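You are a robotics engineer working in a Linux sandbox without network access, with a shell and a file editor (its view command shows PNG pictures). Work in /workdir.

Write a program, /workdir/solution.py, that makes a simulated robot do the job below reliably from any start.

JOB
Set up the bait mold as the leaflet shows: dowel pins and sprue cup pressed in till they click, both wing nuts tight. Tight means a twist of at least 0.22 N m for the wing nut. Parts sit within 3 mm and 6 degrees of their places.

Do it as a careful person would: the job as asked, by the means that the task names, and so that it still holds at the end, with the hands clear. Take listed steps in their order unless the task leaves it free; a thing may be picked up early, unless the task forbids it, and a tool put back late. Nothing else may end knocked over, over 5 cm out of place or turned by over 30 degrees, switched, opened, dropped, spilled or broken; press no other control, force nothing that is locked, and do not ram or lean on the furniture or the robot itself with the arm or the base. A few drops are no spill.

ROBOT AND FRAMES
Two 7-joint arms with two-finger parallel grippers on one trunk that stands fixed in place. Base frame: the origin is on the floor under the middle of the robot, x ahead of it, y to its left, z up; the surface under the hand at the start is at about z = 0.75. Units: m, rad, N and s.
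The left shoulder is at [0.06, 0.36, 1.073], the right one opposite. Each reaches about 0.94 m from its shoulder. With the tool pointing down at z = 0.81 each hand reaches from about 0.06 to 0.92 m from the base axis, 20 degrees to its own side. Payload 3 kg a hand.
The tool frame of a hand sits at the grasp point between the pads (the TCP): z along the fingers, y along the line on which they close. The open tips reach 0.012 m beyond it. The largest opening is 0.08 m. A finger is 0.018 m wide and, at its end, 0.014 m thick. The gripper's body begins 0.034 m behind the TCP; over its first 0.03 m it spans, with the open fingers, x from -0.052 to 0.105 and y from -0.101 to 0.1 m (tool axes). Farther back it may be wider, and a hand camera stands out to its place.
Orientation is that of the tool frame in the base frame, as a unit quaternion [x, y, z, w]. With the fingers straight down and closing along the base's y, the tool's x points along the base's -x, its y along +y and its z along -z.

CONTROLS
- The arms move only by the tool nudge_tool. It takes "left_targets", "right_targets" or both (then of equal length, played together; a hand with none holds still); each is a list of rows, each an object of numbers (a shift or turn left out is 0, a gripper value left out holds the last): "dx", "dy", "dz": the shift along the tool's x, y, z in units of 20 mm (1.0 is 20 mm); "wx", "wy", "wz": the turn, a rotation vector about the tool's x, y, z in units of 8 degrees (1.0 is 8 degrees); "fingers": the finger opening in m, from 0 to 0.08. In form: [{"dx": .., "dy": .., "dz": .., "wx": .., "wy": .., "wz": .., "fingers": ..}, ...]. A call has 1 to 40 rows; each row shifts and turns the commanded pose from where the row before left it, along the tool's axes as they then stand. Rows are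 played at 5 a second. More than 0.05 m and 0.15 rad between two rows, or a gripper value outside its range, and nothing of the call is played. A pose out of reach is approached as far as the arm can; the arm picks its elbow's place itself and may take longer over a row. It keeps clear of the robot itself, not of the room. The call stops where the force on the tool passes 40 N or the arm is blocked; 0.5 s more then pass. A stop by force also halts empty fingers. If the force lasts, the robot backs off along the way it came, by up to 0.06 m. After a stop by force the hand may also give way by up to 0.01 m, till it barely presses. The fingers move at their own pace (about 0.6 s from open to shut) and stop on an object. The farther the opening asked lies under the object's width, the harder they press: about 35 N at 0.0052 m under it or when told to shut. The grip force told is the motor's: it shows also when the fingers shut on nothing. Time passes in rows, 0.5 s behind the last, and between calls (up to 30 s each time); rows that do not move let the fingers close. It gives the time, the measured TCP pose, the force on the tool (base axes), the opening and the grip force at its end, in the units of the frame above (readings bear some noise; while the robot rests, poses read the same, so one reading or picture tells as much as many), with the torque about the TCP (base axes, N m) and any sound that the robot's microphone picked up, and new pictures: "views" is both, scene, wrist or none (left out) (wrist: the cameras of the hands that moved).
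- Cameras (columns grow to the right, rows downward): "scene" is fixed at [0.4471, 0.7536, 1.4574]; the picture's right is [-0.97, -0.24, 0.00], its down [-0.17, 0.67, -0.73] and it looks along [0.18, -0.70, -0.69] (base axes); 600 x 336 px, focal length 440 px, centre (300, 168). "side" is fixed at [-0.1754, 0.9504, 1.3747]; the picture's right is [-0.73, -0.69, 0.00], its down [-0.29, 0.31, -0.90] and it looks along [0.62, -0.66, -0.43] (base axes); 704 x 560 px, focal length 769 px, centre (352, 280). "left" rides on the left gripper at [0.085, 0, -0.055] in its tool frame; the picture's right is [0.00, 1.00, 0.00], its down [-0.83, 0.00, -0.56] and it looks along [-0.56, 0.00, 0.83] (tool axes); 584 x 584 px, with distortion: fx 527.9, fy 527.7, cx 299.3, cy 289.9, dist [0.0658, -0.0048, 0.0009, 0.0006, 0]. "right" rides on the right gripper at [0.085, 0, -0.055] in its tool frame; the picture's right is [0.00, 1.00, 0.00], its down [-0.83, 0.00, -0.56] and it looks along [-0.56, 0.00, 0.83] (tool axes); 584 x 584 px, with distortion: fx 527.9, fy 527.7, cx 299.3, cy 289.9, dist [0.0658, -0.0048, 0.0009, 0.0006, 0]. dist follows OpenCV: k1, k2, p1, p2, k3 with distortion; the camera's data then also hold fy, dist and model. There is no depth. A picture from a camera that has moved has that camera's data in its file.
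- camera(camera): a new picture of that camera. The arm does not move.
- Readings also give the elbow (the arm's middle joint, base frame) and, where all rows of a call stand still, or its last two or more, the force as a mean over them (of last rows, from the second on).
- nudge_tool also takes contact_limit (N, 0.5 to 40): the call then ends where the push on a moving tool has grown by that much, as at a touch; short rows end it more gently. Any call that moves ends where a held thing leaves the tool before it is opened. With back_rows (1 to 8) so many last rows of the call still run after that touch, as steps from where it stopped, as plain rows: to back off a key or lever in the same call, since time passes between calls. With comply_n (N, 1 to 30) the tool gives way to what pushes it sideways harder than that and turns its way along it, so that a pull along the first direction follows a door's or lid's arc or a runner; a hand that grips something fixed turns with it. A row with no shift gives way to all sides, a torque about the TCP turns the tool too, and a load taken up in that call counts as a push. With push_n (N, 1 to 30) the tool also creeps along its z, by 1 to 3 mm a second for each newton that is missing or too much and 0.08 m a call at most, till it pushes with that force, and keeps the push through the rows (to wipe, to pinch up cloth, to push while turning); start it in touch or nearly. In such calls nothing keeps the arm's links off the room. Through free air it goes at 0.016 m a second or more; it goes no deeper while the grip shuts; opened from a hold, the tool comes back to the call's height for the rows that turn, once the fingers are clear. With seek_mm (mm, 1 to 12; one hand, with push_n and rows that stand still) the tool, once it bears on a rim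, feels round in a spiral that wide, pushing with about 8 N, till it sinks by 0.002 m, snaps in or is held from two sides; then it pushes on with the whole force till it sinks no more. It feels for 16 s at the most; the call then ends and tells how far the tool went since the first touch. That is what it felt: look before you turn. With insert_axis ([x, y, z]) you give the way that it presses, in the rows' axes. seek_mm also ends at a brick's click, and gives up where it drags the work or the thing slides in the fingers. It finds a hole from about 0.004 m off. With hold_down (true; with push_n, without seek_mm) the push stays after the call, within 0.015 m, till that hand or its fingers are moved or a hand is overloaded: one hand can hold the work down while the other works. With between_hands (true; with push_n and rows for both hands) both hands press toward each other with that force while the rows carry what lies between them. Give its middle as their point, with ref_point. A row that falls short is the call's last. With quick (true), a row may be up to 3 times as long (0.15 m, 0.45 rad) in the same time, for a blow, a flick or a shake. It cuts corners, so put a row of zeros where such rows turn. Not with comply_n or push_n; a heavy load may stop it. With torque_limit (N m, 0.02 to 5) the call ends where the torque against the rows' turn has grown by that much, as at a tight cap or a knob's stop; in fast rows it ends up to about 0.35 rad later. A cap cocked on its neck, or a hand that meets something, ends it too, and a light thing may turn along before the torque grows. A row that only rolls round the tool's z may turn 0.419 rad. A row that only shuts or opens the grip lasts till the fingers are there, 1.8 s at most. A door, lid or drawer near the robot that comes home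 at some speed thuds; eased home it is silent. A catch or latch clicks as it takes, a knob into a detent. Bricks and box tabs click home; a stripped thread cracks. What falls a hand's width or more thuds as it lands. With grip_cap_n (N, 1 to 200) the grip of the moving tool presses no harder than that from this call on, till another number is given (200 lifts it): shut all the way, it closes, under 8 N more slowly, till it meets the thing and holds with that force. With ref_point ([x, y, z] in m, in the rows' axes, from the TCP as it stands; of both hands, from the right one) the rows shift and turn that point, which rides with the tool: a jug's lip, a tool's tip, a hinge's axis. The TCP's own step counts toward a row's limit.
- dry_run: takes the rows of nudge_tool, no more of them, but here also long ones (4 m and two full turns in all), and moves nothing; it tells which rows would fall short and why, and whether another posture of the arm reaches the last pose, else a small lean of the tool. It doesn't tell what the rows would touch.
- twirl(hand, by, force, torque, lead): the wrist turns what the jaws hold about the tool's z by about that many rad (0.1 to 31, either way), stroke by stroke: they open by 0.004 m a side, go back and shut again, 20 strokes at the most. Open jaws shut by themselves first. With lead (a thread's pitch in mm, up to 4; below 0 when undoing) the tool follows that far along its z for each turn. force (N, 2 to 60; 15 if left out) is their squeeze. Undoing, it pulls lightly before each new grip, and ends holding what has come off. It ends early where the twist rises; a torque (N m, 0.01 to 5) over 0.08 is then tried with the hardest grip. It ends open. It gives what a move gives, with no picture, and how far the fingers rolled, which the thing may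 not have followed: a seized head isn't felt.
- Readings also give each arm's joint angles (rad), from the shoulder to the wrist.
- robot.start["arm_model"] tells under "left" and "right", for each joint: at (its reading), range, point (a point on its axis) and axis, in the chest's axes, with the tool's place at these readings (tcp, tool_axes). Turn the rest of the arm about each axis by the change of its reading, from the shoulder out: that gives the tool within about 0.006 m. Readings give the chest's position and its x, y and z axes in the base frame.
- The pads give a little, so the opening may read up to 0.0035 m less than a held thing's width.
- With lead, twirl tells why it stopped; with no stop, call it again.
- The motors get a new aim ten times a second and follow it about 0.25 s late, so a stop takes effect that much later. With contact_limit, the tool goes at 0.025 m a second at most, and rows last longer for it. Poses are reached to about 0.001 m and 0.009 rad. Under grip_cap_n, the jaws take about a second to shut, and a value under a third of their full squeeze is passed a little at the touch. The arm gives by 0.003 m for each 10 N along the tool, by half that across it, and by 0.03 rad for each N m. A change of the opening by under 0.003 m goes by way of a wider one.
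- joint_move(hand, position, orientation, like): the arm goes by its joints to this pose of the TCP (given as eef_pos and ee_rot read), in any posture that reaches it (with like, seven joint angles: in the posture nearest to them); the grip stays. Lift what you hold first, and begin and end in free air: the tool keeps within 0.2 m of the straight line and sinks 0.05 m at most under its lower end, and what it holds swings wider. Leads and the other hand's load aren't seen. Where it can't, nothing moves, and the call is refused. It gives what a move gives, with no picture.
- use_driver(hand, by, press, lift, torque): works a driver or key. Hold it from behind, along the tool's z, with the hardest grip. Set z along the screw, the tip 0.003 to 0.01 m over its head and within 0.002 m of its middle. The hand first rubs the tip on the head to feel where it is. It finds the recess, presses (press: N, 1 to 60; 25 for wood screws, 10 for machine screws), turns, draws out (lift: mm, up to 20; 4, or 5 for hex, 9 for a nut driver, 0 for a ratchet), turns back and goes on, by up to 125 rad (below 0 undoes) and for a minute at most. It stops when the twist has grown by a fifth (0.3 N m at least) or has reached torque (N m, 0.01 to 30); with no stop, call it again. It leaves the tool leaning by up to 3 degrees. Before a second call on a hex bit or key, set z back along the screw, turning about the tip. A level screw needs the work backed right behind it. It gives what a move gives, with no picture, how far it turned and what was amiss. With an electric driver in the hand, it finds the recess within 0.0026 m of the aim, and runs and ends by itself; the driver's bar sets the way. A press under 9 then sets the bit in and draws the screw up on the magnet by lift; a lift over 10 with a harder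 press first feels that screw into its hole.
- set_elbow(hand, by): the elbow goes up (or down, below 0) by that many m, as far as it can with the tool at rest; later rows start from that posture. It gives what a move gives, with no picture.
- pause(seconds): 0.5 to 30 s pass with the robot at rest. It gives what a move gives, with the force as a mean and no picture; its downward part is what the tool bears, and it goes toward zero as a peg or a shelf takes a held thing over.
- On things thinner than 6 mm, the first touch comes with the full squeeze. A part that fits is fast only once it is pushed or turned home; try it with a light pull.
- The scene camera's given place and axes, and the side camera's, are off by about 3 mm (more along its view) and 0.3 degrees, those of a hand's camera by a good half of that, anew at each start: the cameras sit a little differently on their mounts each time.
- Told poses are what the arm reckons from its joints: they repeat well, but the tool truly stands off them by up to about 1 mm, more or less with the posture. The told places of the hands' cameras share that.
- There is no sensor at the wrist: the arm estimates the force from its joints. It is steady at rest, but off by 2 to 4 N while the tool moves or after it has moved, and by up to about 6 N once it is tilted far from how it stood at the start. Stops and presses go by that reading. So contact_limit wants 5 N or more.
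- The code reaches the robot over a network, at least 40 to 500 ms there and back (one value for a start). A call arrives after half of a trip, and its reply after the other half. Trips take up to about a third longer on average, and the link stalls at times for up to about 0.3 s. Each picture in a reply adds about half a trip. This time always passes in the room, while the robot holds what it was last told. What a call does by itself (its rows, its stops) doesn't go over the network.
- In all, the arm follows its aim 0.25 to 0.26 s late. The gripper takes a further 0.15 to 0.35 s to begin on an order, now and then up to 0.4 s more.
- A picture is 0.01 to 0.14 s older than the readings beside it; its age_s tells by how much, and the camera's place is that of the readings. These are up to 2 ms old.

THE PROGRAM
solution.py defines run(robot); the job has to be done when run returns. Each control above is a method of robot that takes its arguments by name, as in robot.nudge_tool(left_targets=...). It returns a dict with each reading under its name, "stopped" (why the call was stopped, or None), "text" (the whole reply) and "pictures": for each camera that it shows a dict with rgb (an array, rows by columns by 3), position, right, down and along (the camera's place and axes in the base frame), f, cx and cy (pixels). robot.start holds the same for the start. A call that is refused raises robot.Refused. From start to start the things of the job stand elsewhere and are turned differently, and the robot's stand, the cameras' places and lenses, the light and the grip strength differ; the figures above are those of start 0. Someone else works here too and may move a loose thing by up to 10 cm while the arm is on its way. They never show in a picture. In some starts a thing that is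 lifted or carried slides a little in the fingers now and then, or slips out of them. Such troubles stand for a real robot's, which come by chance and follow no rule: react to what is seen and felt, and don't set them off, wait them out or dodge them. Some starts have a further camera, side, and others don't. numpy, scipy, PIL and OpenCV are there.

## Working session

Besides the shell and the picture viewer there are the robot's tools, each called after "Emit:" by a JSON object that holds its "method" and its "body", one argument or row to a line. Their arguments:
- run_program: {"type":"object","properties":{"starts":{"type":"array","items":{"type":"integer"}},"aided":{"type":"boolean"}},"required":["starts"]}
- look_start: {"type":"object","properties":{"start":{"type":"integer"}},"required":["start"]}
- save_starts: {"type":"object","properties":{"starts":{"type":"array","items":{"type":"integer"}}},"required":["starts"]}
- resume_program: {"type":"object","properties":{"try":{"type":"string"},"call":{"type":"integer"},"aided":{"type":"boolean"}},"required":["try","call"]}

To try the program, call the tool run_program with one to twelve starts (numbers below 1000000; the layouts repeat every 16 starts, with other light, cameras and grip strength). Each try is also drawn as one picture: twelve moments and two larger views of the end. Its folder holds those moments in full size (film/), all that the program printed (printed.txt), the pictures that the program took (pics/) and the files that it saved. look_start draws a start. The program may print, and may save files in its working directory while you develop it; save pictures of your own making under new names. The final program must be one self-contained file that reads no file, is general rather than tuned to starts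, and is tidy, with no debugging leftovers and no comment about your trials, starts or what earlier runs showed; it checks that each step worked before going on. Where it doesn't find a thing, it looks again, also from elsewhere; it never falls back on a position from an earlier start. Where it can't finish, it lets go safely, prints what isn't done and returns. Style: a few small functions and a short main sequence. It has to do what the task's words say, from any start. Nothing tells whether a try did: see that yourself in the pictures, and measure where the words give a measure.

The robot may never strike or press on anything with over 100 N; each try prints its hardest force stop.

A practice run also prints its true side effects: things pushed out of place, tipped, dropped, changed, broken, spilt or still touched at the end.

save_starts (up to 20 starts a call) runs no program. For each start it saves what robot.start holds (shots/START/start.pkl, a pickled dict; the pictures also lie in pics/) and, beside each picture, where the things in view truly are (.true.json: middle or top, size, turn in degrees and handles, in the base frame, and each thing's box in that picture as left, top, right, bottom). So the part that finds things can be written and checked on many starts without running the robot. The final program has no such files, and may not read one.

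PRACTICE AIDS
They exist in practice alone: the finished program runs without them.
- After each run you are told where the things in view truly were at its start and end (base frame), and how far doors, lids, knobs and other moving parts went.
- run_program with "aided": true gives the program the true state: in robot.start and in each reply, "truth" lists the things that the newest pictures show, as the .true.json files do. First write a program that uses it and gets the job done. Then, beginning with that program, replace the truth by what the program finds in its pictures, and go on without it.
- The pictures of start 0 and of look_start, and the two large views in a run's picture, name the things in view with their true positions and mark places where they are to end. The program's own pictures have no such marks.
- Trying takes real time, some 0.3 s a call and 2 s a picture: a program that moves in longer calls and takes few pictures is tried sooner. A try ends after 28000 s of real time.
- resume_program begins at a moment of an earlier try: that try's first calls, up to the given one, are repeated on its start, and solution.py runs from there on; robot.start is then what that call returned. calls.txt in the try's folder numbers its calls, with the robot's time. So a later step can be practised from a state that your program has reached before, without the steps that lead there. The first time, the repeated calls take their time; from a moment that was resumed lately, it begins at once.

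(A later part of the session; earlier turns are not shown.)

```bash
cd /workdir && cat dev/p2b.py dev/p3.py dev/dbg.py; cat dev/sub.py
```

```text
# ---------------------------------------------------------------- the parts and their seats

def headings(step, span, *rests):
    return [turn(z=heading) @ rest for rest in rests or [np.eye(4)] for heading in range(0, span, step)]


# pose: the tool's, in the part's frame; gap: between the fingers; cost: how much less it is liked
Grip = collections.namedtuple("Grip", "pose gap cost")


def grips(point, spins, gap, depth, cost=0, corners=False):
    """Ways to pinch a part at a point: with the pads' middle, that far beyond the TCP, or with their corners."""
    pads = [(0, depth, 0)] + [(x, 9.8, 6) for x in (-6.8, 6.8) if corners]
    return [Grip(shift(*point) @ turn(z=spin) @ turn(y=pitch) @ shift(-x, 0, -z), gap, cost + extra)
            for spin in spins for pitch in range(0, 360, 5) for x, z, extra in pads]


class Kind:
    """A sort of part: how it can lie, be searched for, be held, and be turned in its seat."""

    def __init__(self, name, shape, rests, holds, spins, topples=1, step=2.5, slack=(4, 4, 0.3, 0.7, 0.7, 10), colour=None):
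        self.name, self.shape, self.rests, self.holds, self.spins = name, shape, rests, holds, spins
        self.topples = topples  # the lean from which it no longer stands up by itself
        self.step, self.slack, self.colour = step, slack, colour
        self.skin = shape.skin(2 * step)


ALL_ROUND = range(0, 360, 15)
END_OVER_END = [np.eye(4), turn(x=180)]
LYING_NUT = [turn(x=98) @ turn(z=11), turn(x=98) @ turn(z=-11), turn(x=116)]
DOWEL_PIN = Kind("dowel pin", PIN, [np.eye(4)] + headings(15, 180, turn(x=90)),
                 [grip for z in (8, -8) for grip in grips((0, 0, z), ALL_ROUND, 8.5, 7.5, corners=True)],
                 headings(15, 360, *END_OVER_END), topples=18)
WING_NUT = Kind("wing nut", NUT, headings(15, 180) + headings(20, 360, *LYING_NUT),
                [grip for off in (0, -11, 11) for grip in grips((0, 0, 7), (2.5 * off, 180 + 2.5 * off), 14.3, 8, abs(off) / 3)
                 + grips((0, 0, 14.5), (90 + off, 270 + off), 38, 2.5, 2 + abs(off) / 3, corners=True)],
                headings(15, 360), topples=36)
SPRUE_CUP = Kind("sprue cup", CUP, END_OVER_END + headings(20, 360, turn(x=85)),
                 grips((0, 0, 22), ALL_ROUND, 21.7, 5, corners=True), headings(15, 360), topples=15)
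ROD_GRIPS = grips((-2.5, 0, 0), (180,), 13.6, 6.5) + grips((-2.5, 0, 0), (0,), 13.6, 6.5, 15)
LYING_ROD = headings(5, 360, np.eye(4), turn(y=4))
RED_ROD = Kind("thick core rod", THICK_ROD, LYING_ROD, ROD_GRIPS, [np.eye(4)], colour=0)
BLUE_ROD = Kind("thin core rod", THIN_ROD, LYING_ROD, ROD_GRIPS, [np.eye(4)], colour=2)
MOLD_TOP = Kind("mold top", TOP, headings(6, 360),
                grips((-8, 0, 26), (90, 270), 13.9, 3) + grips((-8, 0, 26), (0, 180), 49.5, 3, 6), [np.eye(4)],
                step=6, slack=(6, 6, 3, 4, 4, 5))

Part = collections.namedtuple("Part", "kind pose")

# spot: of the part's origin in the mold's frame, once it is home
# loose: how much higher it is let go; entry: how much higher than that it begins to go in
Seat = collections.namedtuple("Seat", "name kind spot loose entry")
SEATS = [Seat("right dowel pin", DOWEL_PIN, (*DOWELS[0], -0.5), 5, 8),
         Seat("left dowel pin", DOWEL_PIN, (*DOWELS[1], -0.5), 5, 8),
         Seat("right thin core rod", BLUE_ROD, (-48.7, -17, 0), 0, 7),
         Seat("left thin core rod", BLUE_ROD, (-48.7, 17, 0), 0, 7),
         Seat("right thick core rod", RED_ROD, (-48.7, -51, 0), 0, 8),
         Seat("left thick core rod", RED_ROD, (-48.7, 51, 0), 0, 8),
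         Seat("mold top", MOLD_TOP, (0, 0, 0), 0, 26),
         Seat("right wing nut", WING_NUT, (*STUDS[0], 14), 7.5, 4.5),
         Seat("left wing nut", WING_NUT, (*STUDS[1], 14), 7.5, 4.5),
         Seat("sprue cup", SPRUE_CUP, (*SPRUE, 4), 3, 7)]


# ---------------------------------------------------------------- finding things

def tint(rgb, channel):
    """How much one colour channel stands out from the other two."""
    rest = np.delete(rgb, channel, -1).max(-1)
    return (rgb[..., channel] - rest) / (rgb[..., channel] + rest + 30)


def best(matches):
    return max(matches, key=lambda match: match.merit)


def board_in(views):
    """Roughly where the green work board lies, as the pose of the mold on it."""
    spots = np.moveaxis(np.mgrid[250:1150:5, -750:750:5, 760:761], 0, -1)[:, :, 0]
    green = sum(tint(view.sample(view.rgb, view.project(spots)), 1) > 0.06 for view in views) > 0
    crowd = cv2.GaussianBlur(cv2.blur(green * 1.0, (124, 58), borderType=cv2.BORDER_CONSTANT), (0, 0), 4)
    return shift(*spots[np.unravel_index(crowd.argmax(), crowd.shape)] + [-45, 0, 26.3])


def mold_in(views, near, shape=MOLD):
    """The best match of the mold, or of its top on it, within a hand's length of a pose."""
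    ground = Relief(near, shape.corners[:, 2].min())
    found = [scan(shape, headings(4, 180), place(near)[:2] + tile + square_grid(40, 5), views, ground, 3.5)[0]
             for tile in square_grid(80, 80)]
    return best(fit(shape, pose @ flip, views, (10, 10, 3, 0.5, 0.5, 4), (12, 6, 4, 2.5))
                for _, pose in sorted(found, key=lambda each: -each[0])[:4] for flip in headings(180, 360))


def leaflet_in(views, board):
    """The best match of the leaflet that stands behind the work board."""
    turns = [turn(z=heading) for heading in range(-30, 31, 3)]
    found = [scan(LEAFLET, turns, moved(board, (x, y, 0))[:2] + square_grid(40, 8), views, Relief(board), 5)[0]
             for x in (240, 320) for y in range(-240, 241, 80)]
    return fit(LEAFLET, max(found, key=lambda each: each[0])[1], views, (20, 20, 1, 0.2, 0.2, 5), (12, 8, 5, 3), sway=1)


def clues(colour, views, ground):
    """The spots where the pictures show a colour, or edges that run in several directions."""
    spots = ground.spots()
    points = np.dstack([spots, ground.heights + (13 if colour is None else 7)])
    total, seen = np.zeros((2, *ground.CELLS))
    for view in views:
        if colour is None:
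            strength = norm(view.edges, axis=2, keepdims=True)
            signs = np.dstack([strength, view.edges]) * strength ** 2
        else:
            signs = np.dstack([tint(view.rgb, colour) > 0.28, 0 * view.edges]).astype(np.float32)
        signs = view.sample(cv2.GaussianBlur(signs * view.clear[..., None], (0, 0), 1.5), view.project(points))
        signs = cv2.GaussianBlur(signs, (0, 0), 3)
        total += signs[..., 0] - norm(signs[..., 1:], axis=2)
        seen += cv2.GaussianBlur(view.shows(points) * 1.0, (0, 0), 3)
    mean = total / (seen + 0.5)
    peaks = (mean == cv2.dilate(mean, np.ones((9, 9)))) & (mean > 0.012) & (spots[..., 0] > ground.front)
    return spots[peaks][np.argsort(-mean[peaks])[:36]]


def views_of(spot, views, ground):
    around = np.insert(spot + square_grid(15, 5), 2, ground.at(spot) + 9, 1)
    return [view for view in views if view.shows(around).mean() > 0.2]


def refine(kind, pose, views, slack=None, unseen=0.07):
    reach = 1.6 * kind.step * max(view.zoom(place(pose)) for view in views)
    return fit(kind.shape, pose, views, slack or kind.slack, (reach, 5, 4, 3, 2, 2), sway=0.5, unseen=unseen)


def examine(kind, spot, views, ground, tries=3):
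    """The best match of a kind of part that rests near a spot."""
    found = scan(kind.shape, kind.rests, spot + square_grid(7 * kind.step, kind.step), views, ground, 0.4 * kind.step)
    return best(refine(kind, pose, views) for _, pose in found[:tries])


def clearly_better(match, rival):
    return rival if rival.merit > 1.3 * max(match.merit, 0) + 20 else match


def second_thoughts(kind, match, earlier, views, ground):
    """The match, or a better one: the part points the other way, leans on something or is as it was earlier."""
    spot, starts = place(match.pose), [earlier]
    if kind is MOLD_TOP:
        match = best([match, refine(kind, match.pose @ turn(z=180), views)])
    elif np.ptp(ground.at(moved(match.pose, kind.skin)[:, None, :2] + square_grid(4, 4))) > 2:
        turned = shift(*-spot) @ match.pose
        leans = [turn(*lean) @ turn(z=heading) @ turned for lean in square_grid(24, 12) for heading in (-12, 0, 12)]
        starts += [pose for _, pose in scan(kind.shape, leans, spot[:2] + square_grid(7.5, 1.5), views, ground, 1)[:5]]
    return clearly_better(match, best(refine(kind, pose, views, (4, 4, 1.5, 3, 3, 10)) for pose in starts))


def search(wanted, views, ground):
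    """Finds as many as it can of the wanted kinds of part (a Counter); gives (kind, match) pairs."""
    found = []
    for kinds in ((RED_ROD,), (BLUE_ROD,), (MOLD_TOP,), (WING_NUT, SPRUE_CUP, DOWEL_PIN)):
        if not any(wanted[kind] for kind in kinds):
            continue
        spots = [(spot, views_of(spot, views, ground)) for spot in clues(kinds[0].colour, views, ground)]
        guesses = [(kind, examine(kind, spot, near, ground)) for spot, near in spots if near for kind in kinds]
        for kind, guess in sorted(guesses, key=lambda each: -each[1].merit):
            near = views_of(place(guess.pose)[:2], views, ground)
            if guess.merit < 10 or not near or sum(kind is other for other, _ in found) >= wanted[kind]:
                continue
            if refine(kind, guess.pose, near).merit > 0.5 * guess.merit:
                found.append((kind, guess))
                views = [view.without(view.cover(kind.shape, guess.pose, int(kind.step) + 2)) for view in views]
    return found


# ---------------------------------------------------------------- arms

FINGERS_DOWN = turn(y=180)
LENS = shift(85, 0, -55) @ turn(y=-34.2) @ turn(z=90)  # a hand's camera in its tool frame
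ROW_UNITS = dict(dx=20, dy=20, dz=20, wx=8, wy=8, wz=8)


def raised(pose, height):
    return shift(z=height) @ pose


def heading_of(pose):
    """How far a tool is turned about the vertical from FINGERS_DOWN."""
    return np.degrees(np.arctan2(-pose[..., 1, 0] - pose[..., 0, 1], pose[..., 1, 1] - pose[..., 0, 0]))


def lean_of(pose):
    return tilt(-pose[..., :3, 2])


def rows_along(poses):
    """The rows of nudge_tool that lead from each pose to the next."""
    rows = []
    for first, second in zip(poses, poses[1:]):
        change = inv(first) @ second
        values = [*place(change), *rotation_vector(change)]
        rows.append({key: float(value / unit) for (key, unit), value in zip(ROW_UNITS.items(), values)})
    return rows


class Arm:
    """One arm: its readings, its reach and its moves."""

    def __init__(self, robot, name):
        self.robot, self.name, self.reply = robot, name, robot.start
        self.side = 1 if name == "left" else -1
        chest_axes = np.transpose(robot.start["chest axes"])
        self.shoulder = 1000 * (robot.start["chest position"] + chest_axes @ robot.start["arm_model"][name]["point"][1])
        self.home = shift(300, 500 * self.side, 1100) @ FINGERS_DOWN
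        self.mount = np.eye(4)  # how the camera truly sits, against its told place
        self.sag = 0  # how much higher this arm is than it reckons, taking the first arm as true
        self.biases = []  # of the pose readings, against the camera's told places
        self.load = None  # the held part, with its pose in the tool frame
        self.origin = None  # where that part was picked up
        self.clicks = 0
        self.view()
        self.aim = self.pose

    def reading(self, key):
        return np.array(self.reply[f"{self.name}_{key}"])

    def read_pose(self):
        pose = shift(*1000 * self.reading("eef_pos"))
        pose[:3, :3] = Rotation.from_quat(self.reading("ee_rot")).as_matrix()
        return pose

    @property
    def pose(self):
        return raised(stepped(self.read_pose(), np.mean(self.biases, 0)), self.sag)

    @property
    def gap(self):
        return 1000 * float(self.reading("finger_gap"))

    def view(self):
        """What the camera showed at the end of the last move, apart from the fingers."""
        view = View(self.reply["pictures"][self.name], self)
        self.biases.append(step_between(self.read_pose(), view.told @ inv(LENS)))
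        return view.without(view.cover(fingers(self.gap, self.gap), self.pose, 6))

    def bearing(self, point):
        return np.degrees(np.arctan2(point[..., 1] - self.shoulder[1], point[..., 0] - self.shoulder[0]))

    def easy_heading(self, point):
        """The heading at which the last joint stands in the middle of its range."""
        return self.bearing(point) - 45 * self.side

    def roll(self, pose):
        return (heading_of(pose) - self.easy_heading(place(pose)) + 180) % 360 - 180

    def stretch(self, pose):
        """The distance from the shoulder to the wrist."""
        along = pose[..., :3, 2]
        flange = place(pose) - 207 * along - self.shoulder
        across = flange - (flange * along).sum(-1, keepdims=True) * along
        return norm(flange - 88 * across / norm(across, axis=-1, keepdims=True), axis=-1)

    def strain(self, pose):
        """How awkward a pose is; infinite where it is out of reach."""
        stretch, roll = self.stretch(pose), abs(self.roll(pose))
        strain = lean_of(pose) / 5 + (roll / 110) ** 4 + np.maximum(stretch - 620, 0) / 25 + np.maximum(stretch - 690, 0) / 3
        return np.where((stretch < 714) & (roll < 150), strain, np.inf)

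    def viewpoint(self, target, distance, heading=0, pitch=0):
        """A pose from which the camera faces the target, leaning outward as far as the reach asks."""
        for lean in range(0, 45, 5):
            bearing = self.bearing(target)
            lens = turn(z=bearing) @ turn(y=-lean) @ turn(z=heading - bearing) @ turn(y=180 - pitch) @ LENS
            pose = shift(*(target - place(lens))) @ lens @ shift(z=-distance) @ inv(LENS)
            if self.stretch(pose) < 695 and self.strain(pose) < np.inf:
                return pose
        return None

    def coordinates(self, pose):
        """A pose's place, its lean as a rotation vector (x, y) and its heading within the last joint's range."""
        axis = np.array([pose[1, 2], -pose[0, 2]])
        lean = axis / max(norm(axis), 1e-9) * lean_of(pose)
        return np.r_[place(pose), lean, self.easy_heading(place(pose)) + self.roll(pose)]

    def path(self, stops, step=40, swing=8):
        """Poses a row apart through the given ones."""
        poses = [stops[0]]
        for first, second in zip(stops, stops[1:]):
            a, b = self.coordinates(first), self.coordinates(second)
            distance, lean, roll = (norm(each) for each in np.split(b - a, [3, 5]))
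            count = int(max(distance / step, np.hypot(lean, roll + 0.3 * lean) / swing)) + 1
            poses += [shift(*at[:3]) @ turn(*at[3:5]) @ turn(z=at[5]) @ FINGERS_DOWN
                      for at in np.linspace(a, b, count + 1)[1:]]
        return poses

    def could_go(self, *stops):
        rows = rows_along(self.path([self.aim, *stops], 200, 50))
        try:
            return "fall short" not in self.robot.dry_run(**{f"{self.name}_targets": rows})["text"]
        except self.robot.Refused:
            return False

    def play(self, rows, **options):
        """Plays rows; tells whether they ran to their end."""
        for begin in range(0, len(rows), 40):
            given = {key: value for key, value in options.items() if key != "views" or begin + 40 >= len(rows)}
            self.reply = self.robot.nudge_tool(**{f"{self.name}_targets": rows[begin:begin + 40]}, **given)
            self.clicks += any(sound in self.reply.get("heard", "") for sound in ("snap", "click"))
            if self.reply["stopped"]:
                self.aim = self.pose
                break
        if self.load and (self.gap < 3 or "left the tool" in str(self.reply["stopped"])):
            raise Trouble(f"the {self.load.kind.name} slipped out of the fingers")
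        return not self.reply["stopped"]

    def go(self, *stops, opening=None, step=40, swing=8, rest=0, **options):
        rows = rows_along(self.path([self.aim, *stops], step, swing)) + [{}] * rest
        if opening is not None:
            rows[0]["fingers"] = opening / 1000
        self.aim = stops[-1]
        return self.play(rows, **options)

    def take_place(self):
        """Counts further moves from the place where the tool truly is."""
        self.aim = shift(*(place(self.pose) - place(self.aim))) @ self.aim

    def grip(self, opening):
        self.play([{"fingers": opening / 1000}])

    def settle(self, pose):
        """Goes to a pose close by and takes out what the arm falls short of it."""
        self.go(stepped(self.aim, step_between(self.pose, pose)), step=15)
        for _ in range(6):
            error = step_between(self.pose, pose)
            if norm(error[:2]) < 0.35 and abs(error[2]) < 0.8 and norm(error[3:]) < 0.3:
                break
            self.go(stepped(self.aim, 0.6 * error))

    def sink(self, level, force=6, step=1.5):
        """Goes straight down to a level, unless it meets something; tells how far above it that was."""
        self.go(raised(self.aim, level - self.pose[2, 3]), step=step, contact_limit=force)
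        return self.pose[2, 3] - level

    def feel_way_in(self, force=9):
        """Slides the held part round on a hole's rim till it sinks in."""
        down = -self.pose[2, :3]
        self.play([{}] * 10, push_n=force, seek_mm=3, insert_axis=down.round(3).tolist())
        self.aim = raised(self.pose, -0.4 * force)




# ======== dev wrapper
import pickle, time, traceback, sys
np.set_printoptions(suppress=True, linewidth=200, precision=1)
LOG = open('log.txt', 'w'); EV = []; G = dict(pic=0, call=0, truth={}, robot=None)
def say(*a): print('%6.1f c%-4d' % (G.get('clock', 0), G['call']), *a, file=LOG, flush=True)
def yaw_(p): return np.degrees(np.arctan2(p[1, 0], p[0, 0]))
def P(p): return '%s t%.0f y%.0f' % (place(p), tilt(p[:3, 2]), yaw_(p))
def M(m): return 'm%.0f/%.2f' % (m.merit, m.share)
class Spy:
    def __init__(s, r): s.r = r; s.start = r.start; s.Refused = r.Refused
    def __getattr__(s, n):
        def f(**k):
            r = getattr(s.r, n)(**k); G['call'] += 1; G['clock'] = r.get('clock', G.get('clock', 0))
            if r.get('pictures'): G['pic'] += 1; G['truth'] = r.get('truth', [])
            for p in r.get('pictures', {}).values(): p['n'] = G['pic']
            h = 'left' if 'left_targets' in k else 'right'; o = {a: b for a, b in k.items() if 'targets' not in a and a != 'views'}
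            if n == 'nudge_tool' and abs(k[h + '_targets'][0].get('wz', 0) - .75) < .02 and k[h + '_targets'][-1] == {} and len(k[h + '_targets']) == 4: o = 'step'
            if n == 'dry_run':
                if 'fall short' in r['text']: say('   dry', h, r['text'][:160].replace('\n', ' '))
            elif r.get('stopped') or r.get('heard') or o:
                say('   ', h[0], o, 'z%.1f' % (1000 * r[h + '_eef_pos'][2]), 'F', r[h + '_force'], 'Tz', r[h + '_torque'][2], 'gap', r[h + '_finger_gap'], r.get('heard', ''), str(r.get('stopped') or '')[:70 if o else 200])
            return r
        return f
def wrap(owner, name, show):
    f = owner[name] if isinstance(owner, dict) else getattr(owner, name)
    def g(*a, **k):
        t = time.process_time(); r = f(*a, **k); s = show(r, *a, **k); t = time.process_time() - t
        if s is not None: say(name, s, '(%.0fs)' % t if t > 3 else '')
        return r
    owner.__setitem__(name, g) if isinstance(owner, dict) else setattr(owner, name, g)
NAMES = {id(globals()[n]): n for n in 'MOLD TOP PIN CUP NUT THICK_ROD THIN_ROD LEAFLET BOARD'.split()}
_vi = View.__init__
def vi(s, picture, arm=None): _vi(s, picture, arm); s.n = picture.get('n', 0)
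View.__init__ = vi
def vs_truth(shape, pose):
    c = moved(pose, (shape.corners.min(0) + shape.corners.max(0)) / 2); T = [t for t in G['truth'] if 'centre' in t and 'board' not in t['name']]
    if not T: return ''
    t = min(T, key=lambda t: norm(np.array(t['centre']) * 1000 - c)); return 'vs %s %s t%.0f' % (t['name'][-6:], c - np.array(t['centre']) * 1000, t['tilt'])
_fit = fit
def fit(shape, start, views, *a, **k):
    m = _fit(shape, start, views, *a, **k); G.setdefault('fits', []).append((m, shape, views, start)); G['fits'] = G['fits'][-60:]
    if len(a) and len(a[0]) == 6 and tuple(a[0][:3]) in ((1, 1, 0.15), (1, 1, 3)): say('check', keep('check', m))
    return m
def keep(tag, m=None, pose=None):
    for mm, shape, views, start in G['fits'][::-1]:
        if (m is None and pose is None) or mm is m or (pose is not None and abs(mm.pose - pose).max() < 1e-6):
            EV.append(dict(tag=tag, shape=NAMES[id(shape)], pose=mm.pose, start=start, merit=mm.merit, share=mm.share, views=[(v.n, v.arm.name, v.arm.mount, np.packbits(v.clear), v.arm.sag) for v in views]))
            return 'e%d %s %s d%s %s' % (len(EV) - 1, M(mm), P(mm.pose), step_between(start, mm.pose), vs_truth(shape, mm.pose))
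    return 'no fit ' + M(best(f[0] for f in G['fits'][-5:]))
g = globals()
wrap(g, 'search', lambda r, w, v, gr: ''.join('\n        %s %s %s' % (k.name, M(m), P(m.pose)) for k, m in r) if v else None)
wrap(g, 'second_thoughts', lambda r, k, m, e, v, gr: k.name + ' %dv ' % len(v) + keep('st', r) if G.get('explored') else None)
wrap(g, 'mold_in', lambda r, *a: keep('mold_in', r))
wrap(g, 'nut_on_stud', lambda r, b, *a: keep('nut', pose=b.mold @ r) + ' in mold ' + P(r))
wrap(g, 'measure_load', lambda r, b, arm, v: keep('load', pose=arm.pose @ arm.load.pose) + ' held %s steady %s slid %s' % (place(arm.load.pose), M(G['fits'][-6][0]), M(best(f[0] for f in G['fits'][-5:]))))
wrap(Bench, 'measure_mold', lambda r, *a: keep('mold'))
wrap(Bench, 'calibrate', lambda r, b, arm: arm.name + ' ' + keep('cal') + ' mount %s' % step_between(np.eye(4), arm.mount))
wrap(Bench, 'explore', lambda r, b: G.update(explored=1) or 'board %s leaflet %s' % (P(b.board), P(b.leaflet[0][1])))
wrap(g, 'choose', lambda r, b, part, *a, **k: '%s -> ' % part.kind.name + ('None' if r is None else '%s gap %.0f open %.0f pick lean %.0f head %.0f; put lean %.0f head %.0f goal %s' % (r.arm.name, r.grip.gap, r.opening, lean_of(part.pose @ r.grip.pose), heading_of(part.pose @ r.grip.pose), lean_of(r.goal @ r.grip.pose), heading_of(r.goal @ r.grip.pose), P(r.goal))))
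_best = best
def best(ms):
    ms = list(ms); m = _best(ms)
    if sys._getframe(1).f_code.co_name == 'approach': say('refine', keep('refine', m))
    return m
wrap(g, 'in_the_way', lambda r, *a: r and r.kind.name + ' ' + P(r.pose))
wrap(g, 'pick_up', lambda r, b, plan: 'gap %.1f' % plan.arm.gap)
wrap(g, 'line_up', lambda r, b, arm, goal, h: 'level %.1f off %s' % (r - np.mean(arm.biases, 0)[2] - arm.sag, step_between(arm.pose @ arm.load.pose, raised(b.mold @ goal, h))))
_install = install
def install(bench, seat, whim):
    say('=====', seat.name)
    try: _install(bench, seat, whim)
    except Trouble as e: say('TROUBLE', e); raise
_run = run
def run(robot):
    try: _run(Spy(robot))
    except Exception: print(traceback.format_exc()[-1500:])
    print('clock', G.get('clock'), 'calls', G['call'], 'pics', G['pic']); pickle.dump(EV, open('ev.pkl', 'wb'))
def sub(f,a,b):
    f='/workdir/dev/'+f+'.py'; s=open(f).read(); assert s.count(a)==1,(f,a[:60],s.count(a)); open(f,'w').write(s.replace(a,b))
def redo(f,name,new):
    """replace a top-level or method definition"""
    import re
    f='/workdir/dev/'+f+'.py'; s=open(f).read(); m=re.search(r'^( *)(def|class) %s\b'%name,s,re.M); assert m,(f,name)
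    ind=len(m.group(1)); e=re.compile(r'\n\n+ {0,%d}\S'%ind).search(s,m.end())
    end=e.start() if e else len(s.rstrip('\n'))
    new=new.strip('\n')
    open(f,'w').write(s[:m.start()]+new+s[end:] if new else s[:m.start()].rstrip('\n')+s[end:])
```

```bash
cd /workdir && ls runs | tail -8; grep -n -A45 "===== right wing nut" runs/017_start12/log.txt | cut -c1-210 | tail -80
```

```text
016_start0
016_start11
016_start2
016_start8
017_start1
017_start12
017_start2
017_start8
127: 477.0 c216  ===== right wing nut
128- 481.7 c217  second_thoughts wing nut 1v e60 m151/0.60 [528.4   2.9 753.9] t21 y14 d[-1.1 -0.5  1.3 -4.8  3.6  2.9] vs ng nut [ 0.7 -1.4  0.7] t20 
129- 486.3 c218  second_thoughts wing nut 2v e61 m371/0.59 [528.5   3.  753.2] t19 y14 d[ 1.6  2.9  1.1  9.5 -6.4 -0.8] vs ng nut [ 1.1 -1.3  0.1] t20 
130- 486.3 c220  choose wing nut -> left gap 14 open 23 pick lean 19 head -168; put lean 0 head -75 goal [630.7 -31.3 807.5] t0 y105 
131- 492.4 c221  refine e62 m222/0.55 [528.8   3.4 753.2] t19 y14 d[ 0.3  0.4  0.  -0.  -0.   0.1] vs ng nut [ 1.4 -0.9  0.1] t20
132- 501.7 c229      l {'contact_limit': 6} z772.9 F [0.8, -0.5, 0.6] Tz 0.36 gap 0.0228  
133- 503.9 c230      l {'contact_limit': 6} z768.4 F [0.5, 1.2, 4.9] Tz 0.26 gap 0.0231  
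134- 506.8 c232  pick_up gap 14.5 
135- 511.6 c233  measure_mold e63 m542/0.61 [638.6  48.2 786.3] t1 y0 d[-0.1 -0.4  0.3  0.3 -0.7  0.3] vs ld top [ 0.4 -1.9 -0. ] t0 
136- 511.6 c233  measure_load e64 m154/0.45 [630.6 -31.5 828.3] t0 y105 d[ 0.4 -0.5  0.1 -0.3  0.5 -0.6] vs ng nut [ 0.6 -1.5 -0.2] t3 held [-0.5  0.3 14.5] steady m154/0.45 slid m182/0.51 
137- 512.8 c234  line_up level 823.8 off [ 0.1 -0.  -0.5  0.1  0.   0.1] 
138- 515.2 c235      l {'contact_limit': 7} z824.1 F [-0.6, 0.8, 2.8] Tz 0.26 gap 0.0145  
139- 521.0 c238  measure_mold e65 m484/0.69 [638.8  48.1 786.4] t1 y0 d[ 0.2 -0.1  0.1  0.4 -0.5 -0.1] vs ld top [ 0.6 -2.   0. ] t0 
140- 521.0 c238  nut_on_stud e66 m249/0.64 [630.9 -31.4 808. ] t0 y106 d[-0.2  0.5 -0.4 -0.1  0.1  1. ] vs ng nut [ 0.9 -1.4  0.5] t0 in mold [ -8.2 -79.5  21.6] t0 y106 
141- 530.5 c245      l {'contact_limit': 6} z822.8 F [0.1, 0.3, -0.8] Tz 0.25 gap 0.0505  
142- 534.4 c247      l {'torque_limit': 0.35} z823.1 F [-1.6, 3.6, 0.8] Tz 0.17 gap 0.0145  
143- 543.9 c251      l {'torque_limit': 0.35} z822.1 F [3.2, 0.8, -0.2] Tz 0.11 gap 0.0149  
144- 553.9 c255      l {'torque_limit': 0.35} z821.1 F [2.6, 0.6, 0.7] Tz 0.13 gap 0.0149  
145- 563.4 c259      l {'torque_limit': 0.35} z820.7 F [2.7, 1.0, -1.6] Tz 0.0 gap 0.0149  
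146- 573.0 c263      l {'torque_limit': 0.35} z820.4 F [2.6, 0.9, 0.0] Tz 0.24 gap 0.0145  
147- 582.8 c267      l {'torque_limit': 0.35} z819.4 F [3.2, 0.6, 0.0] Tz 0.1 gap 0.0149  
148- 593.4 c271      l {'torque_limit': 0.35} z818.7 F [2.0, -0.2, 0.3] Tz 0.22 gap 0.0145  
149- 603.1 c275      l {'torque_limit': 0.35} z819.1 F [-0.1, -1.0, -0.3] Tz 0.12 gap 0.0135  
150- 614.8 c279      l {'torque_limit': 0.35} z818.1 F [2.8, 1.9, -0.2] Tz 0.11 gap 0.0139  
151- 624.4 c283      l {'torque_limit': 0.35} z817.2 F [2.1, -0.1, -0.4] Tz 0.2 gap 0.0139  
152- 634.0 c287      l {'torque_limit': 0.35} z817.1 F [3.4, 1.1, 0.5] Tz 0.15 gap 0.0139  
153- 643.6 c291      l {'torque_limit': 0.35} z815.9 F [0.0, -1.1, -0.2] Tz 0.07 gap 0.0139  
154- 652.3 c295      l {'torque_limit': 0.35} z817.0 F [0.6, 1.0, 0.1] Tz 0.18 gap 0.0135  stopped in row 12 (left hand): the torque grew by the amount asked; th
155- 653.8 c296      l step z817.2 F [-1.2, 1.3, 1.7] Tz 0.55 gap 0.0135  
156- 655.3 c297      l step z817.3 F [-1.3, 1.4, 2.1] Tz 0.75 gap 0.0139  
157- 661.1 c300  measure_mold e67 m480/0.69 [638.5  47.8 786.2] t1 y0 d[-0.3 -0.2 -0.1  0.4 -0.6 -0. ] vs ld top [ 0.3 -2.3 -0.1] t0 
158- 661.1 c300  nut_on_stud e68 m137/0.48 [630.6 -32.  799.9] t0 y76 d[-0.2  0.2 -0.4  0.  -0.1  0.6] vs ng nut [ 0.6 -2.  -0.6] t0 in mold [ -8.2 -79.8  13.6] t0 y76 
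159- 661.1 c300  ===== left wing nut
160- 675.7 c303  search  (6s)
161- 675.7 c303  search  (7s)
162- 715.5 c311  search 
163-        sprue cup m283/0.73 [ 516.8 -100.3  749.4] t0 y-1
164-        wing nut m44/0.48 [ 817.  -166.3  759.4] t0 y41 (16s)
165- 734.9 c312  second_thoughts wing nut 1v e69 m140/0.51 [ 817.6 -166.3  759.4] t0 y42 d[ 0.6 -0.1 -0.  -0.1 -0.1 -2.8] vs ng nut [ 0.5  0.7 -1.1] t0 
166- 739.6 c313  second_thoughts wing nut 2v e70 m350/0.56 [ 817.2 -166.3  759.6] t0 y42 d[ 0.2 -0.   0.2  0.1 -0.4 -2.8] vs ng nut [ 0.1  0.7 -0.9] t0 
167- 739.6 c315  choose wing nut -> right gap 14 open 32 pick lean 5 head 42; put lean 5 head 45 goal [630.2 127.8 807.7] t0 y45 
168- 744.4 c316  refine e71 m165/0.48 [ 817.3 -165.7  759.6] t0 y44 d[ 0.1  0.5  0.   0.  -0.  -1.8] vs ng nut [ 0.2  1.3 -0.9] t0
169- 752.9 c323      r {'contact_limit': 6} z778.2 F [1.3, 0.1, 0.7] Tz -0.06 gap 0.032  
170- 755.4 c324      r {'contact_limit': 6} z773.3 F [0.8, -0.2, 0.7] Tz -0.04 gap 0.032  stopped in row 9 (right hand): the force on the tool changed by as muc
171- 759.3 c327  pick_up gap 14.9 
172- 763.9 c328  measure_mold e72 m498/0.68 [637.5  49.5 786.3] t0 y0 d[-1.   1.7  0.1  0.1  0.3 -0.1] vs ld top [-0.4 -0.5 -0.1] t0 
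```

```bash
cd /workdir && for s in 2 8 12; do echo == $s; grep -n -B2 -A1 " step " runs/017_start$s/log.txt | cut -c1-150; done; echo; grep -n -A40 "===== sprue cup" runs/017_start8/log.txt | cut -c1-230 | head -70
```

```text
== 2
169- 787.5 c324      l {'torque_limit': 0.35} z815.9 F [1.2, 1.7, -2.0] Tz -0.06 gap 0.014  
170- 796.6 c328      l {'torque_limit': 0.35} z815.4 F [2.0, 0.1, -1.3] Tz 0.06 gap 0.014  stopped in row 10 (left hand): the torque grew by the amoun
171: 798.4 c329      l step z815.6 F [-0.9, 2.1, 0.7] Tz 0.16 gap 0.0143  
172: 800.1 c330      l step z815.6 F [-0.4, 0.6, -1.4] Tz 0.36 gap 0.0147  
173: 801.8 c331      l step z815.6 F [2.2, -1.4, -1.1] Tz 0.5 gap 0.015  
174: 803.5 c332      l step z815.7 F [-2.6, 1.1, 1.4] Tz 0.56 gap 0.0154  
175: 805.2 c333      l step z815.7 F [0.0, -0.3, 0.8] Tz 0.65 gap 0.0157  
176- 811.4 c336  measure_mold e73 m446/0.67 [637.4  49.7 785.6] t1 y0 d[ 0.3  0.1 -0.   0.4 -0.4 -0.1] vs ld top [-0.7 -0.4 -0.7] t0 
--
204-1004.9 c405      r {'torque_limit': 0.35} z814.2 F [0.6, 0.3, -0.5] Tz 0.05 gap 0.015  
205-1013.7 c409      r {'torque_limit': 0.35} z815.3 F [-0.1, 0.0, -1.2] Tz 0.13 gap 0.014  stopped in row 8 (right hand): the torque grew by the amou
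206:1015.4 c410      r step z815.3 F [0.9, 1.5, -1.7] Tz 0.46 gap 0.0147  
207:1017.1 c411      r step z815.5 F [-0.1, 0.3, -0.3] Tz 0.57 gap 0.0147  
208:1018.8 c412      r step z815.5 F [0.0, 1.2, 0.1] Tz 0.67 gap 0.015  
209:1020.6 c413      r step z815.5 F [0.2, 0.9, -0.8] Tz 0.77 gap 0.0154  
210-1025.8 c416  measure_mold e82 m287/0.56 [638.1  50.1 785.7] t1 y-1 d[ 0.1  0.2 -0.  -0.3 -0.5 -0. ] vs ld top [-0.   0.2 -0.7] t0 
== 8
223- 811.8 c357      l {'torque_limit': 0.35} z813.6 F [-4.6, 1.5, -0.1] Tz 0.07 gap 0.0153  
224- 819.1 c361      l {'torque_limit': 0.35} z815.8 F [-1.3, 0.2, 1.1] Tz 0.0 gap 0.0139  stopped in row 5 (left hand): the torque grew by the amount
225: 820.5 c362      l step z815.9 F [-4.3, 0.9, 1.5] Tz 0.24 gap 0.0145  
226: 821.9 c363      l step z815.9 F [-5.4, 1.0, 1.7] Tz 0.51 gap 0.0147  
227: 823.3 c364      l step z815.9 F [-1.2, -0.5, 0.9] Tz 0.51 gap 0.015  
228: 824.7 c365      l step z815.9 F [1.4, 1.0, -1.7] Tz 0.65 gap 0.0153  
229- 828.9 c368  measure_mold e89 m336/0.64 [639.6  99.3 784.9] t1 y0 d[-0.2 -0.3  0.   0.4 -0.5 -0. ] vs ld top [ 1.4 -0.8 -1.5] t0 
--
309-1193.5 c532      l {'torque_limit': 0.35} z815.1 F [-2.3, 1.7, -0.1] Tz 0.01 gap 0.0141  
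310-1202.2 c536      l {'torque_limit': 0.35} z814.7 F [-2.5, 0.7, 0.5] Tz 0.1 gap 0.0143  stopped in row 12 (left hand): the torque grew by the amoun
311:1203.5 c537      l step z814.8 F [-1.7, 0.6, -0.5] Tz 0.33 gap 0.0147  
312:1204.9 c538      l step z814.8 F [-0.3, 0.9, 0.0] Tz 0.43 gap 0.0149  
313:1206.4 c539      l step z814.8 F [-2.4, 0.6, 1.0] Tz 0.78 gap 0.0151  
314-1212.0 c542  measure_mold e113 m597/0.68 [639.8 100.  785.2] t0 y-0 d[0.1 0.8 0.7 0.3 0.1 0.1] vs ld top [ 0.8  0.9 -1.2] t0 
== 12
153- 643.6 c291      l {'torque_limit': 0.35} z815.9 F [0.0, -1.1, -0.2] Tz 0.07 gap 0.0139  
154- 652.3 c295      l {'torque_limit': 0.35} z817.0 F [0.6, 1.0, 0.1] Tz 0.18 gap 0.0135  stopped in row 12 (left hand): the torque grew by the amoun
155: 653.8 c296      l step z817.2 F [-1.2, 1.3, 1.7] Tz 0.55 gap 0.0135  
156: 655.3 c297      l step z817.3 F [-1.3, 1.4, 2.1] Tz 0.75 gap 0.0139  
157- 661.1 c300  measure_mold e67 m480/0.69 [638.5  47.8 786.2] t1 y0 d[-0.3 -0.2 -0.1  0.4 -0.6 -0. ] vs ld top [ 0.3 -2.3 -0.1] t0 
--
191- 912.6 c398      r {'torque_limit': 0.35} z815.9 F [3.9, 3.0, 0.0] Tz 0.09 gap 0.0139  
192- 919.6 c402      r {'torque_limit': 0.35} z815.4 F [0.5, 0.8, 0.7] Tz -0.11 gap 0.0135  stopped in row 3 (right hand): the torque grew by the amou
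193: 921.1 c403      r step z815.7 F [-0.7, -1.5, 4.1] Tz 0.13 gap 0.0139  
194: 922.6 c404      r step z815.7 F [1.0, 0.9, 3.1] Tz 0.42 gap 0.0142  
195: 924.2 c405      r step z815.7 F [0.7, 2.5, 1.8] Tz 0.53 gap 0.0145  
196- 931.4 c408  measure_mold e76 m247/0.61 [637.   49.5 786.2] t0 y0 d[-0.4 -0.6 -0.1  0.   0.2  0.1] vs ld top [-0.9  0.5 -0.1] t0 

316:1212.0 c542  ===== sprue cup
317-1215.8 c543  second_thoughts sprue cup 1v e115 m202/0.68 [725.   -3.2 758.2] t1 y1 d[-0.7 -0.6  0.1  0.1 -0.7  1.1] vs ue cup [ 0.8 -0.2 -1.8] t0 
318-1220.1 c544  second_thoughts sprue cup 2v e116 m400/0.68 [724.8  -3.2 758.2] t0 y2 d[-0.8 -0.6  0.1  0.1 -0.3  1.8] vs ue cup [ 0.8 -0.2 -1.8] t0 
319-1220.1 c546  choose sprue cup -> left gap 22 open 40 pick lean 0 head -58; put lean 0 head -30 goal [663.8 100.  792.2] t0 y30 
320-1224.1 c547  refine e117 m269/0.67 [725.   -3.3 758.2] t0 y5 d[ 0.1 -0.1  0.  -0.2 -0.1 -0.4] vs ue cup [ 0.9 -0.3 -1.8] t0
321-1228.5 c550      l {'contact_limit': 6} z790.7 F [-0.8, 0.9, 1.0] Tz 0.0 gap 0.04  
322-1230.1 c551      l {'contact_limit': 6} z786.9 F [-1.1, -0.1, 1.6] Tz 0.18 gap 0.04  
323-1232.7 c553  pick_up gap 20.7 
324-1234.7 c554      l {} z844.1 F [-1.7, 0.2, 1.5] Tz -0.04 gap 0.0  stopped in row 7 (left hand): the held thing left the tool; the commanded pose is now the measured one
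325-1234.7 c554  TROUBLE the sprue cup slipped out of the fingers
326:1236.8 c556  ===== sprue cup
327-1249.6 c559  search 
328-        sprue cup m254/0.73 [726.2  -3.3 757.9] t0 y3 (10s)
329-1263.4 c560  second_thoughts sprue cup 1v e118 m204/0.68 [726.1  -3.3 758.3] t1 y1 d[-0.1 -0.1  0.2  0.2 -0.7  1. ] vs ue cup [ 1.  -0.4 -1.7] t0 
330-1267.7 c561  second_thoughts sprue cup 2v e119 m403/0.68 [726.   -3.2 758.2] t0 y2 d[-0.2  0.1  0.2  0.4 -0.1  1.7] vs ue cup [ 1.  -0.3 -1.8] t0 
331-1267.7 c563  choose sprue cup -> left gap 22 open 40 pick lean 0 head -58; put lean 0 head -30 goal [663.8 100.  792.2] t0 y30 
332-1271.5 c564  refine e120 m259/0.65 [725.9  -3.  758.3] t0 y6 d[-0.1  0.2  0.  -0.2 -0.1  0.4] vs ue cup [ 0.9 -0.1 -1.7] t0
333-1276.0 c567      l {'contact_limit': 6} z791.0 F [-2.7, -0.6, 2.2] Tz 0.0 gap 0.04  
334-1277.6 c568      l {'contact_limit': 6} z786.2 F [-0.8, -0.7, 1.3] Tz 0.0 gap 0.04  
335-1280.2 c570  TROUBLE the sprue cup slipped out of the fingers
336-1281.0 c571      l {} z817.7 F [-1.6, -1.0, -0.1] Tz 0.13 gap 0.0  stopped in row 1 (left hand): the held thing left the tool; the commanded pose is now the measured one
337:1282.2 c572  ===== sprue cup
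338-1295.3 c575  search 
339-        sprue cup m379/0.76 [726.   -2.7 757.9] t0 y1 (8s)
340-1307.2 c576  second_thoughts sprue cup 1v e121 m211/0.69 [726.   -2.7 758.3] t1 y1 d[-0.1 -0.   0.3  0.1 -0.7  0.6] vs ue cup [ 0.8  0.2 -1.7] t0 
341-1311.5 c577  second_thoughts sprue cup 2v e122 m411/0.69 [725.7  -2.6 758.3] t0 y1 d[-0.3  0.2  0.2  0.3 -0.2  1.1] vs ue cup [ 0.7  0.4 -1.7] t0 
342-1311.5 c579  choose sprue cup -> left gap 22 open 40 pick lean 0 head -29; put lean 0 head -30 goal [663.8 100.  792.2] t0 y-0 
343-1316.0 c580  refine e123 m285/0.70 [725.8  -2.8 758.3] t0 y5 d[ 0.  -0.2  0.  -0.2 -0.2  0.1] vs ue cup [ 0.7  0.2 -1.7] t0
344-1320.2 c583      l {'contact_limit': 6} z790.8 F [-1.5, -0.2, 1.5] Tz 0.06 gap 0.04  
345-1321.8 c584      l {'contact_limit': 6} z786.7 F [-1.4, -0.7, 2.0] Tz -0.04 gap 0.04  
346-1324.4 c586  pick_up gap 21.9 
347-1327.0 c587  measure_mold e124 m299/0.59 [640.2  99.3 784.6] t1 y-0 d[ 0.5 -0.8 -0.6  0.3 -0.6  0. ] vs ld top [ 1.1  0.2 -1.8] t0 
348-1327.0 c587  measure_load e125 m167/0.55 [664.8  99.  815.2] t1 y0 d[ 1.1 -0.7 -0.5  0.1 -0.3 -0. ] vs ue cup [ 1.7 -0.  -1.8] t1 held [-0.8 -0.  27.6] steady m167/0.55 slid m227/0.68 
349-1328.8 c589  line_up level 820.5 off [-0.1  0.2  0.3  0.1 -0.1 -0.2] 
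350-1331.3 c590      l {'contact_limit': 7} z819.3 F [-0.4, 0.1, 2.3] Tz 0.02 gap 0.0219  
351-1335.9 c593  measure_mold e126 m367/0.66 [640.  100.  784.9] t1 y-0 d[-0.2  0.8  0.3  0.2 -0.7 -0. ] vs ld top [ 0.8  1.  -1.5] t0 
352-1346.9 c602      l {'contact_limit': 15} z830.5 F [-2.2, 1.7, 2.1] Tz 0.03 gap 0.0 snap stopped in row 16 (left hand): the force on the tool changed by as muc
```

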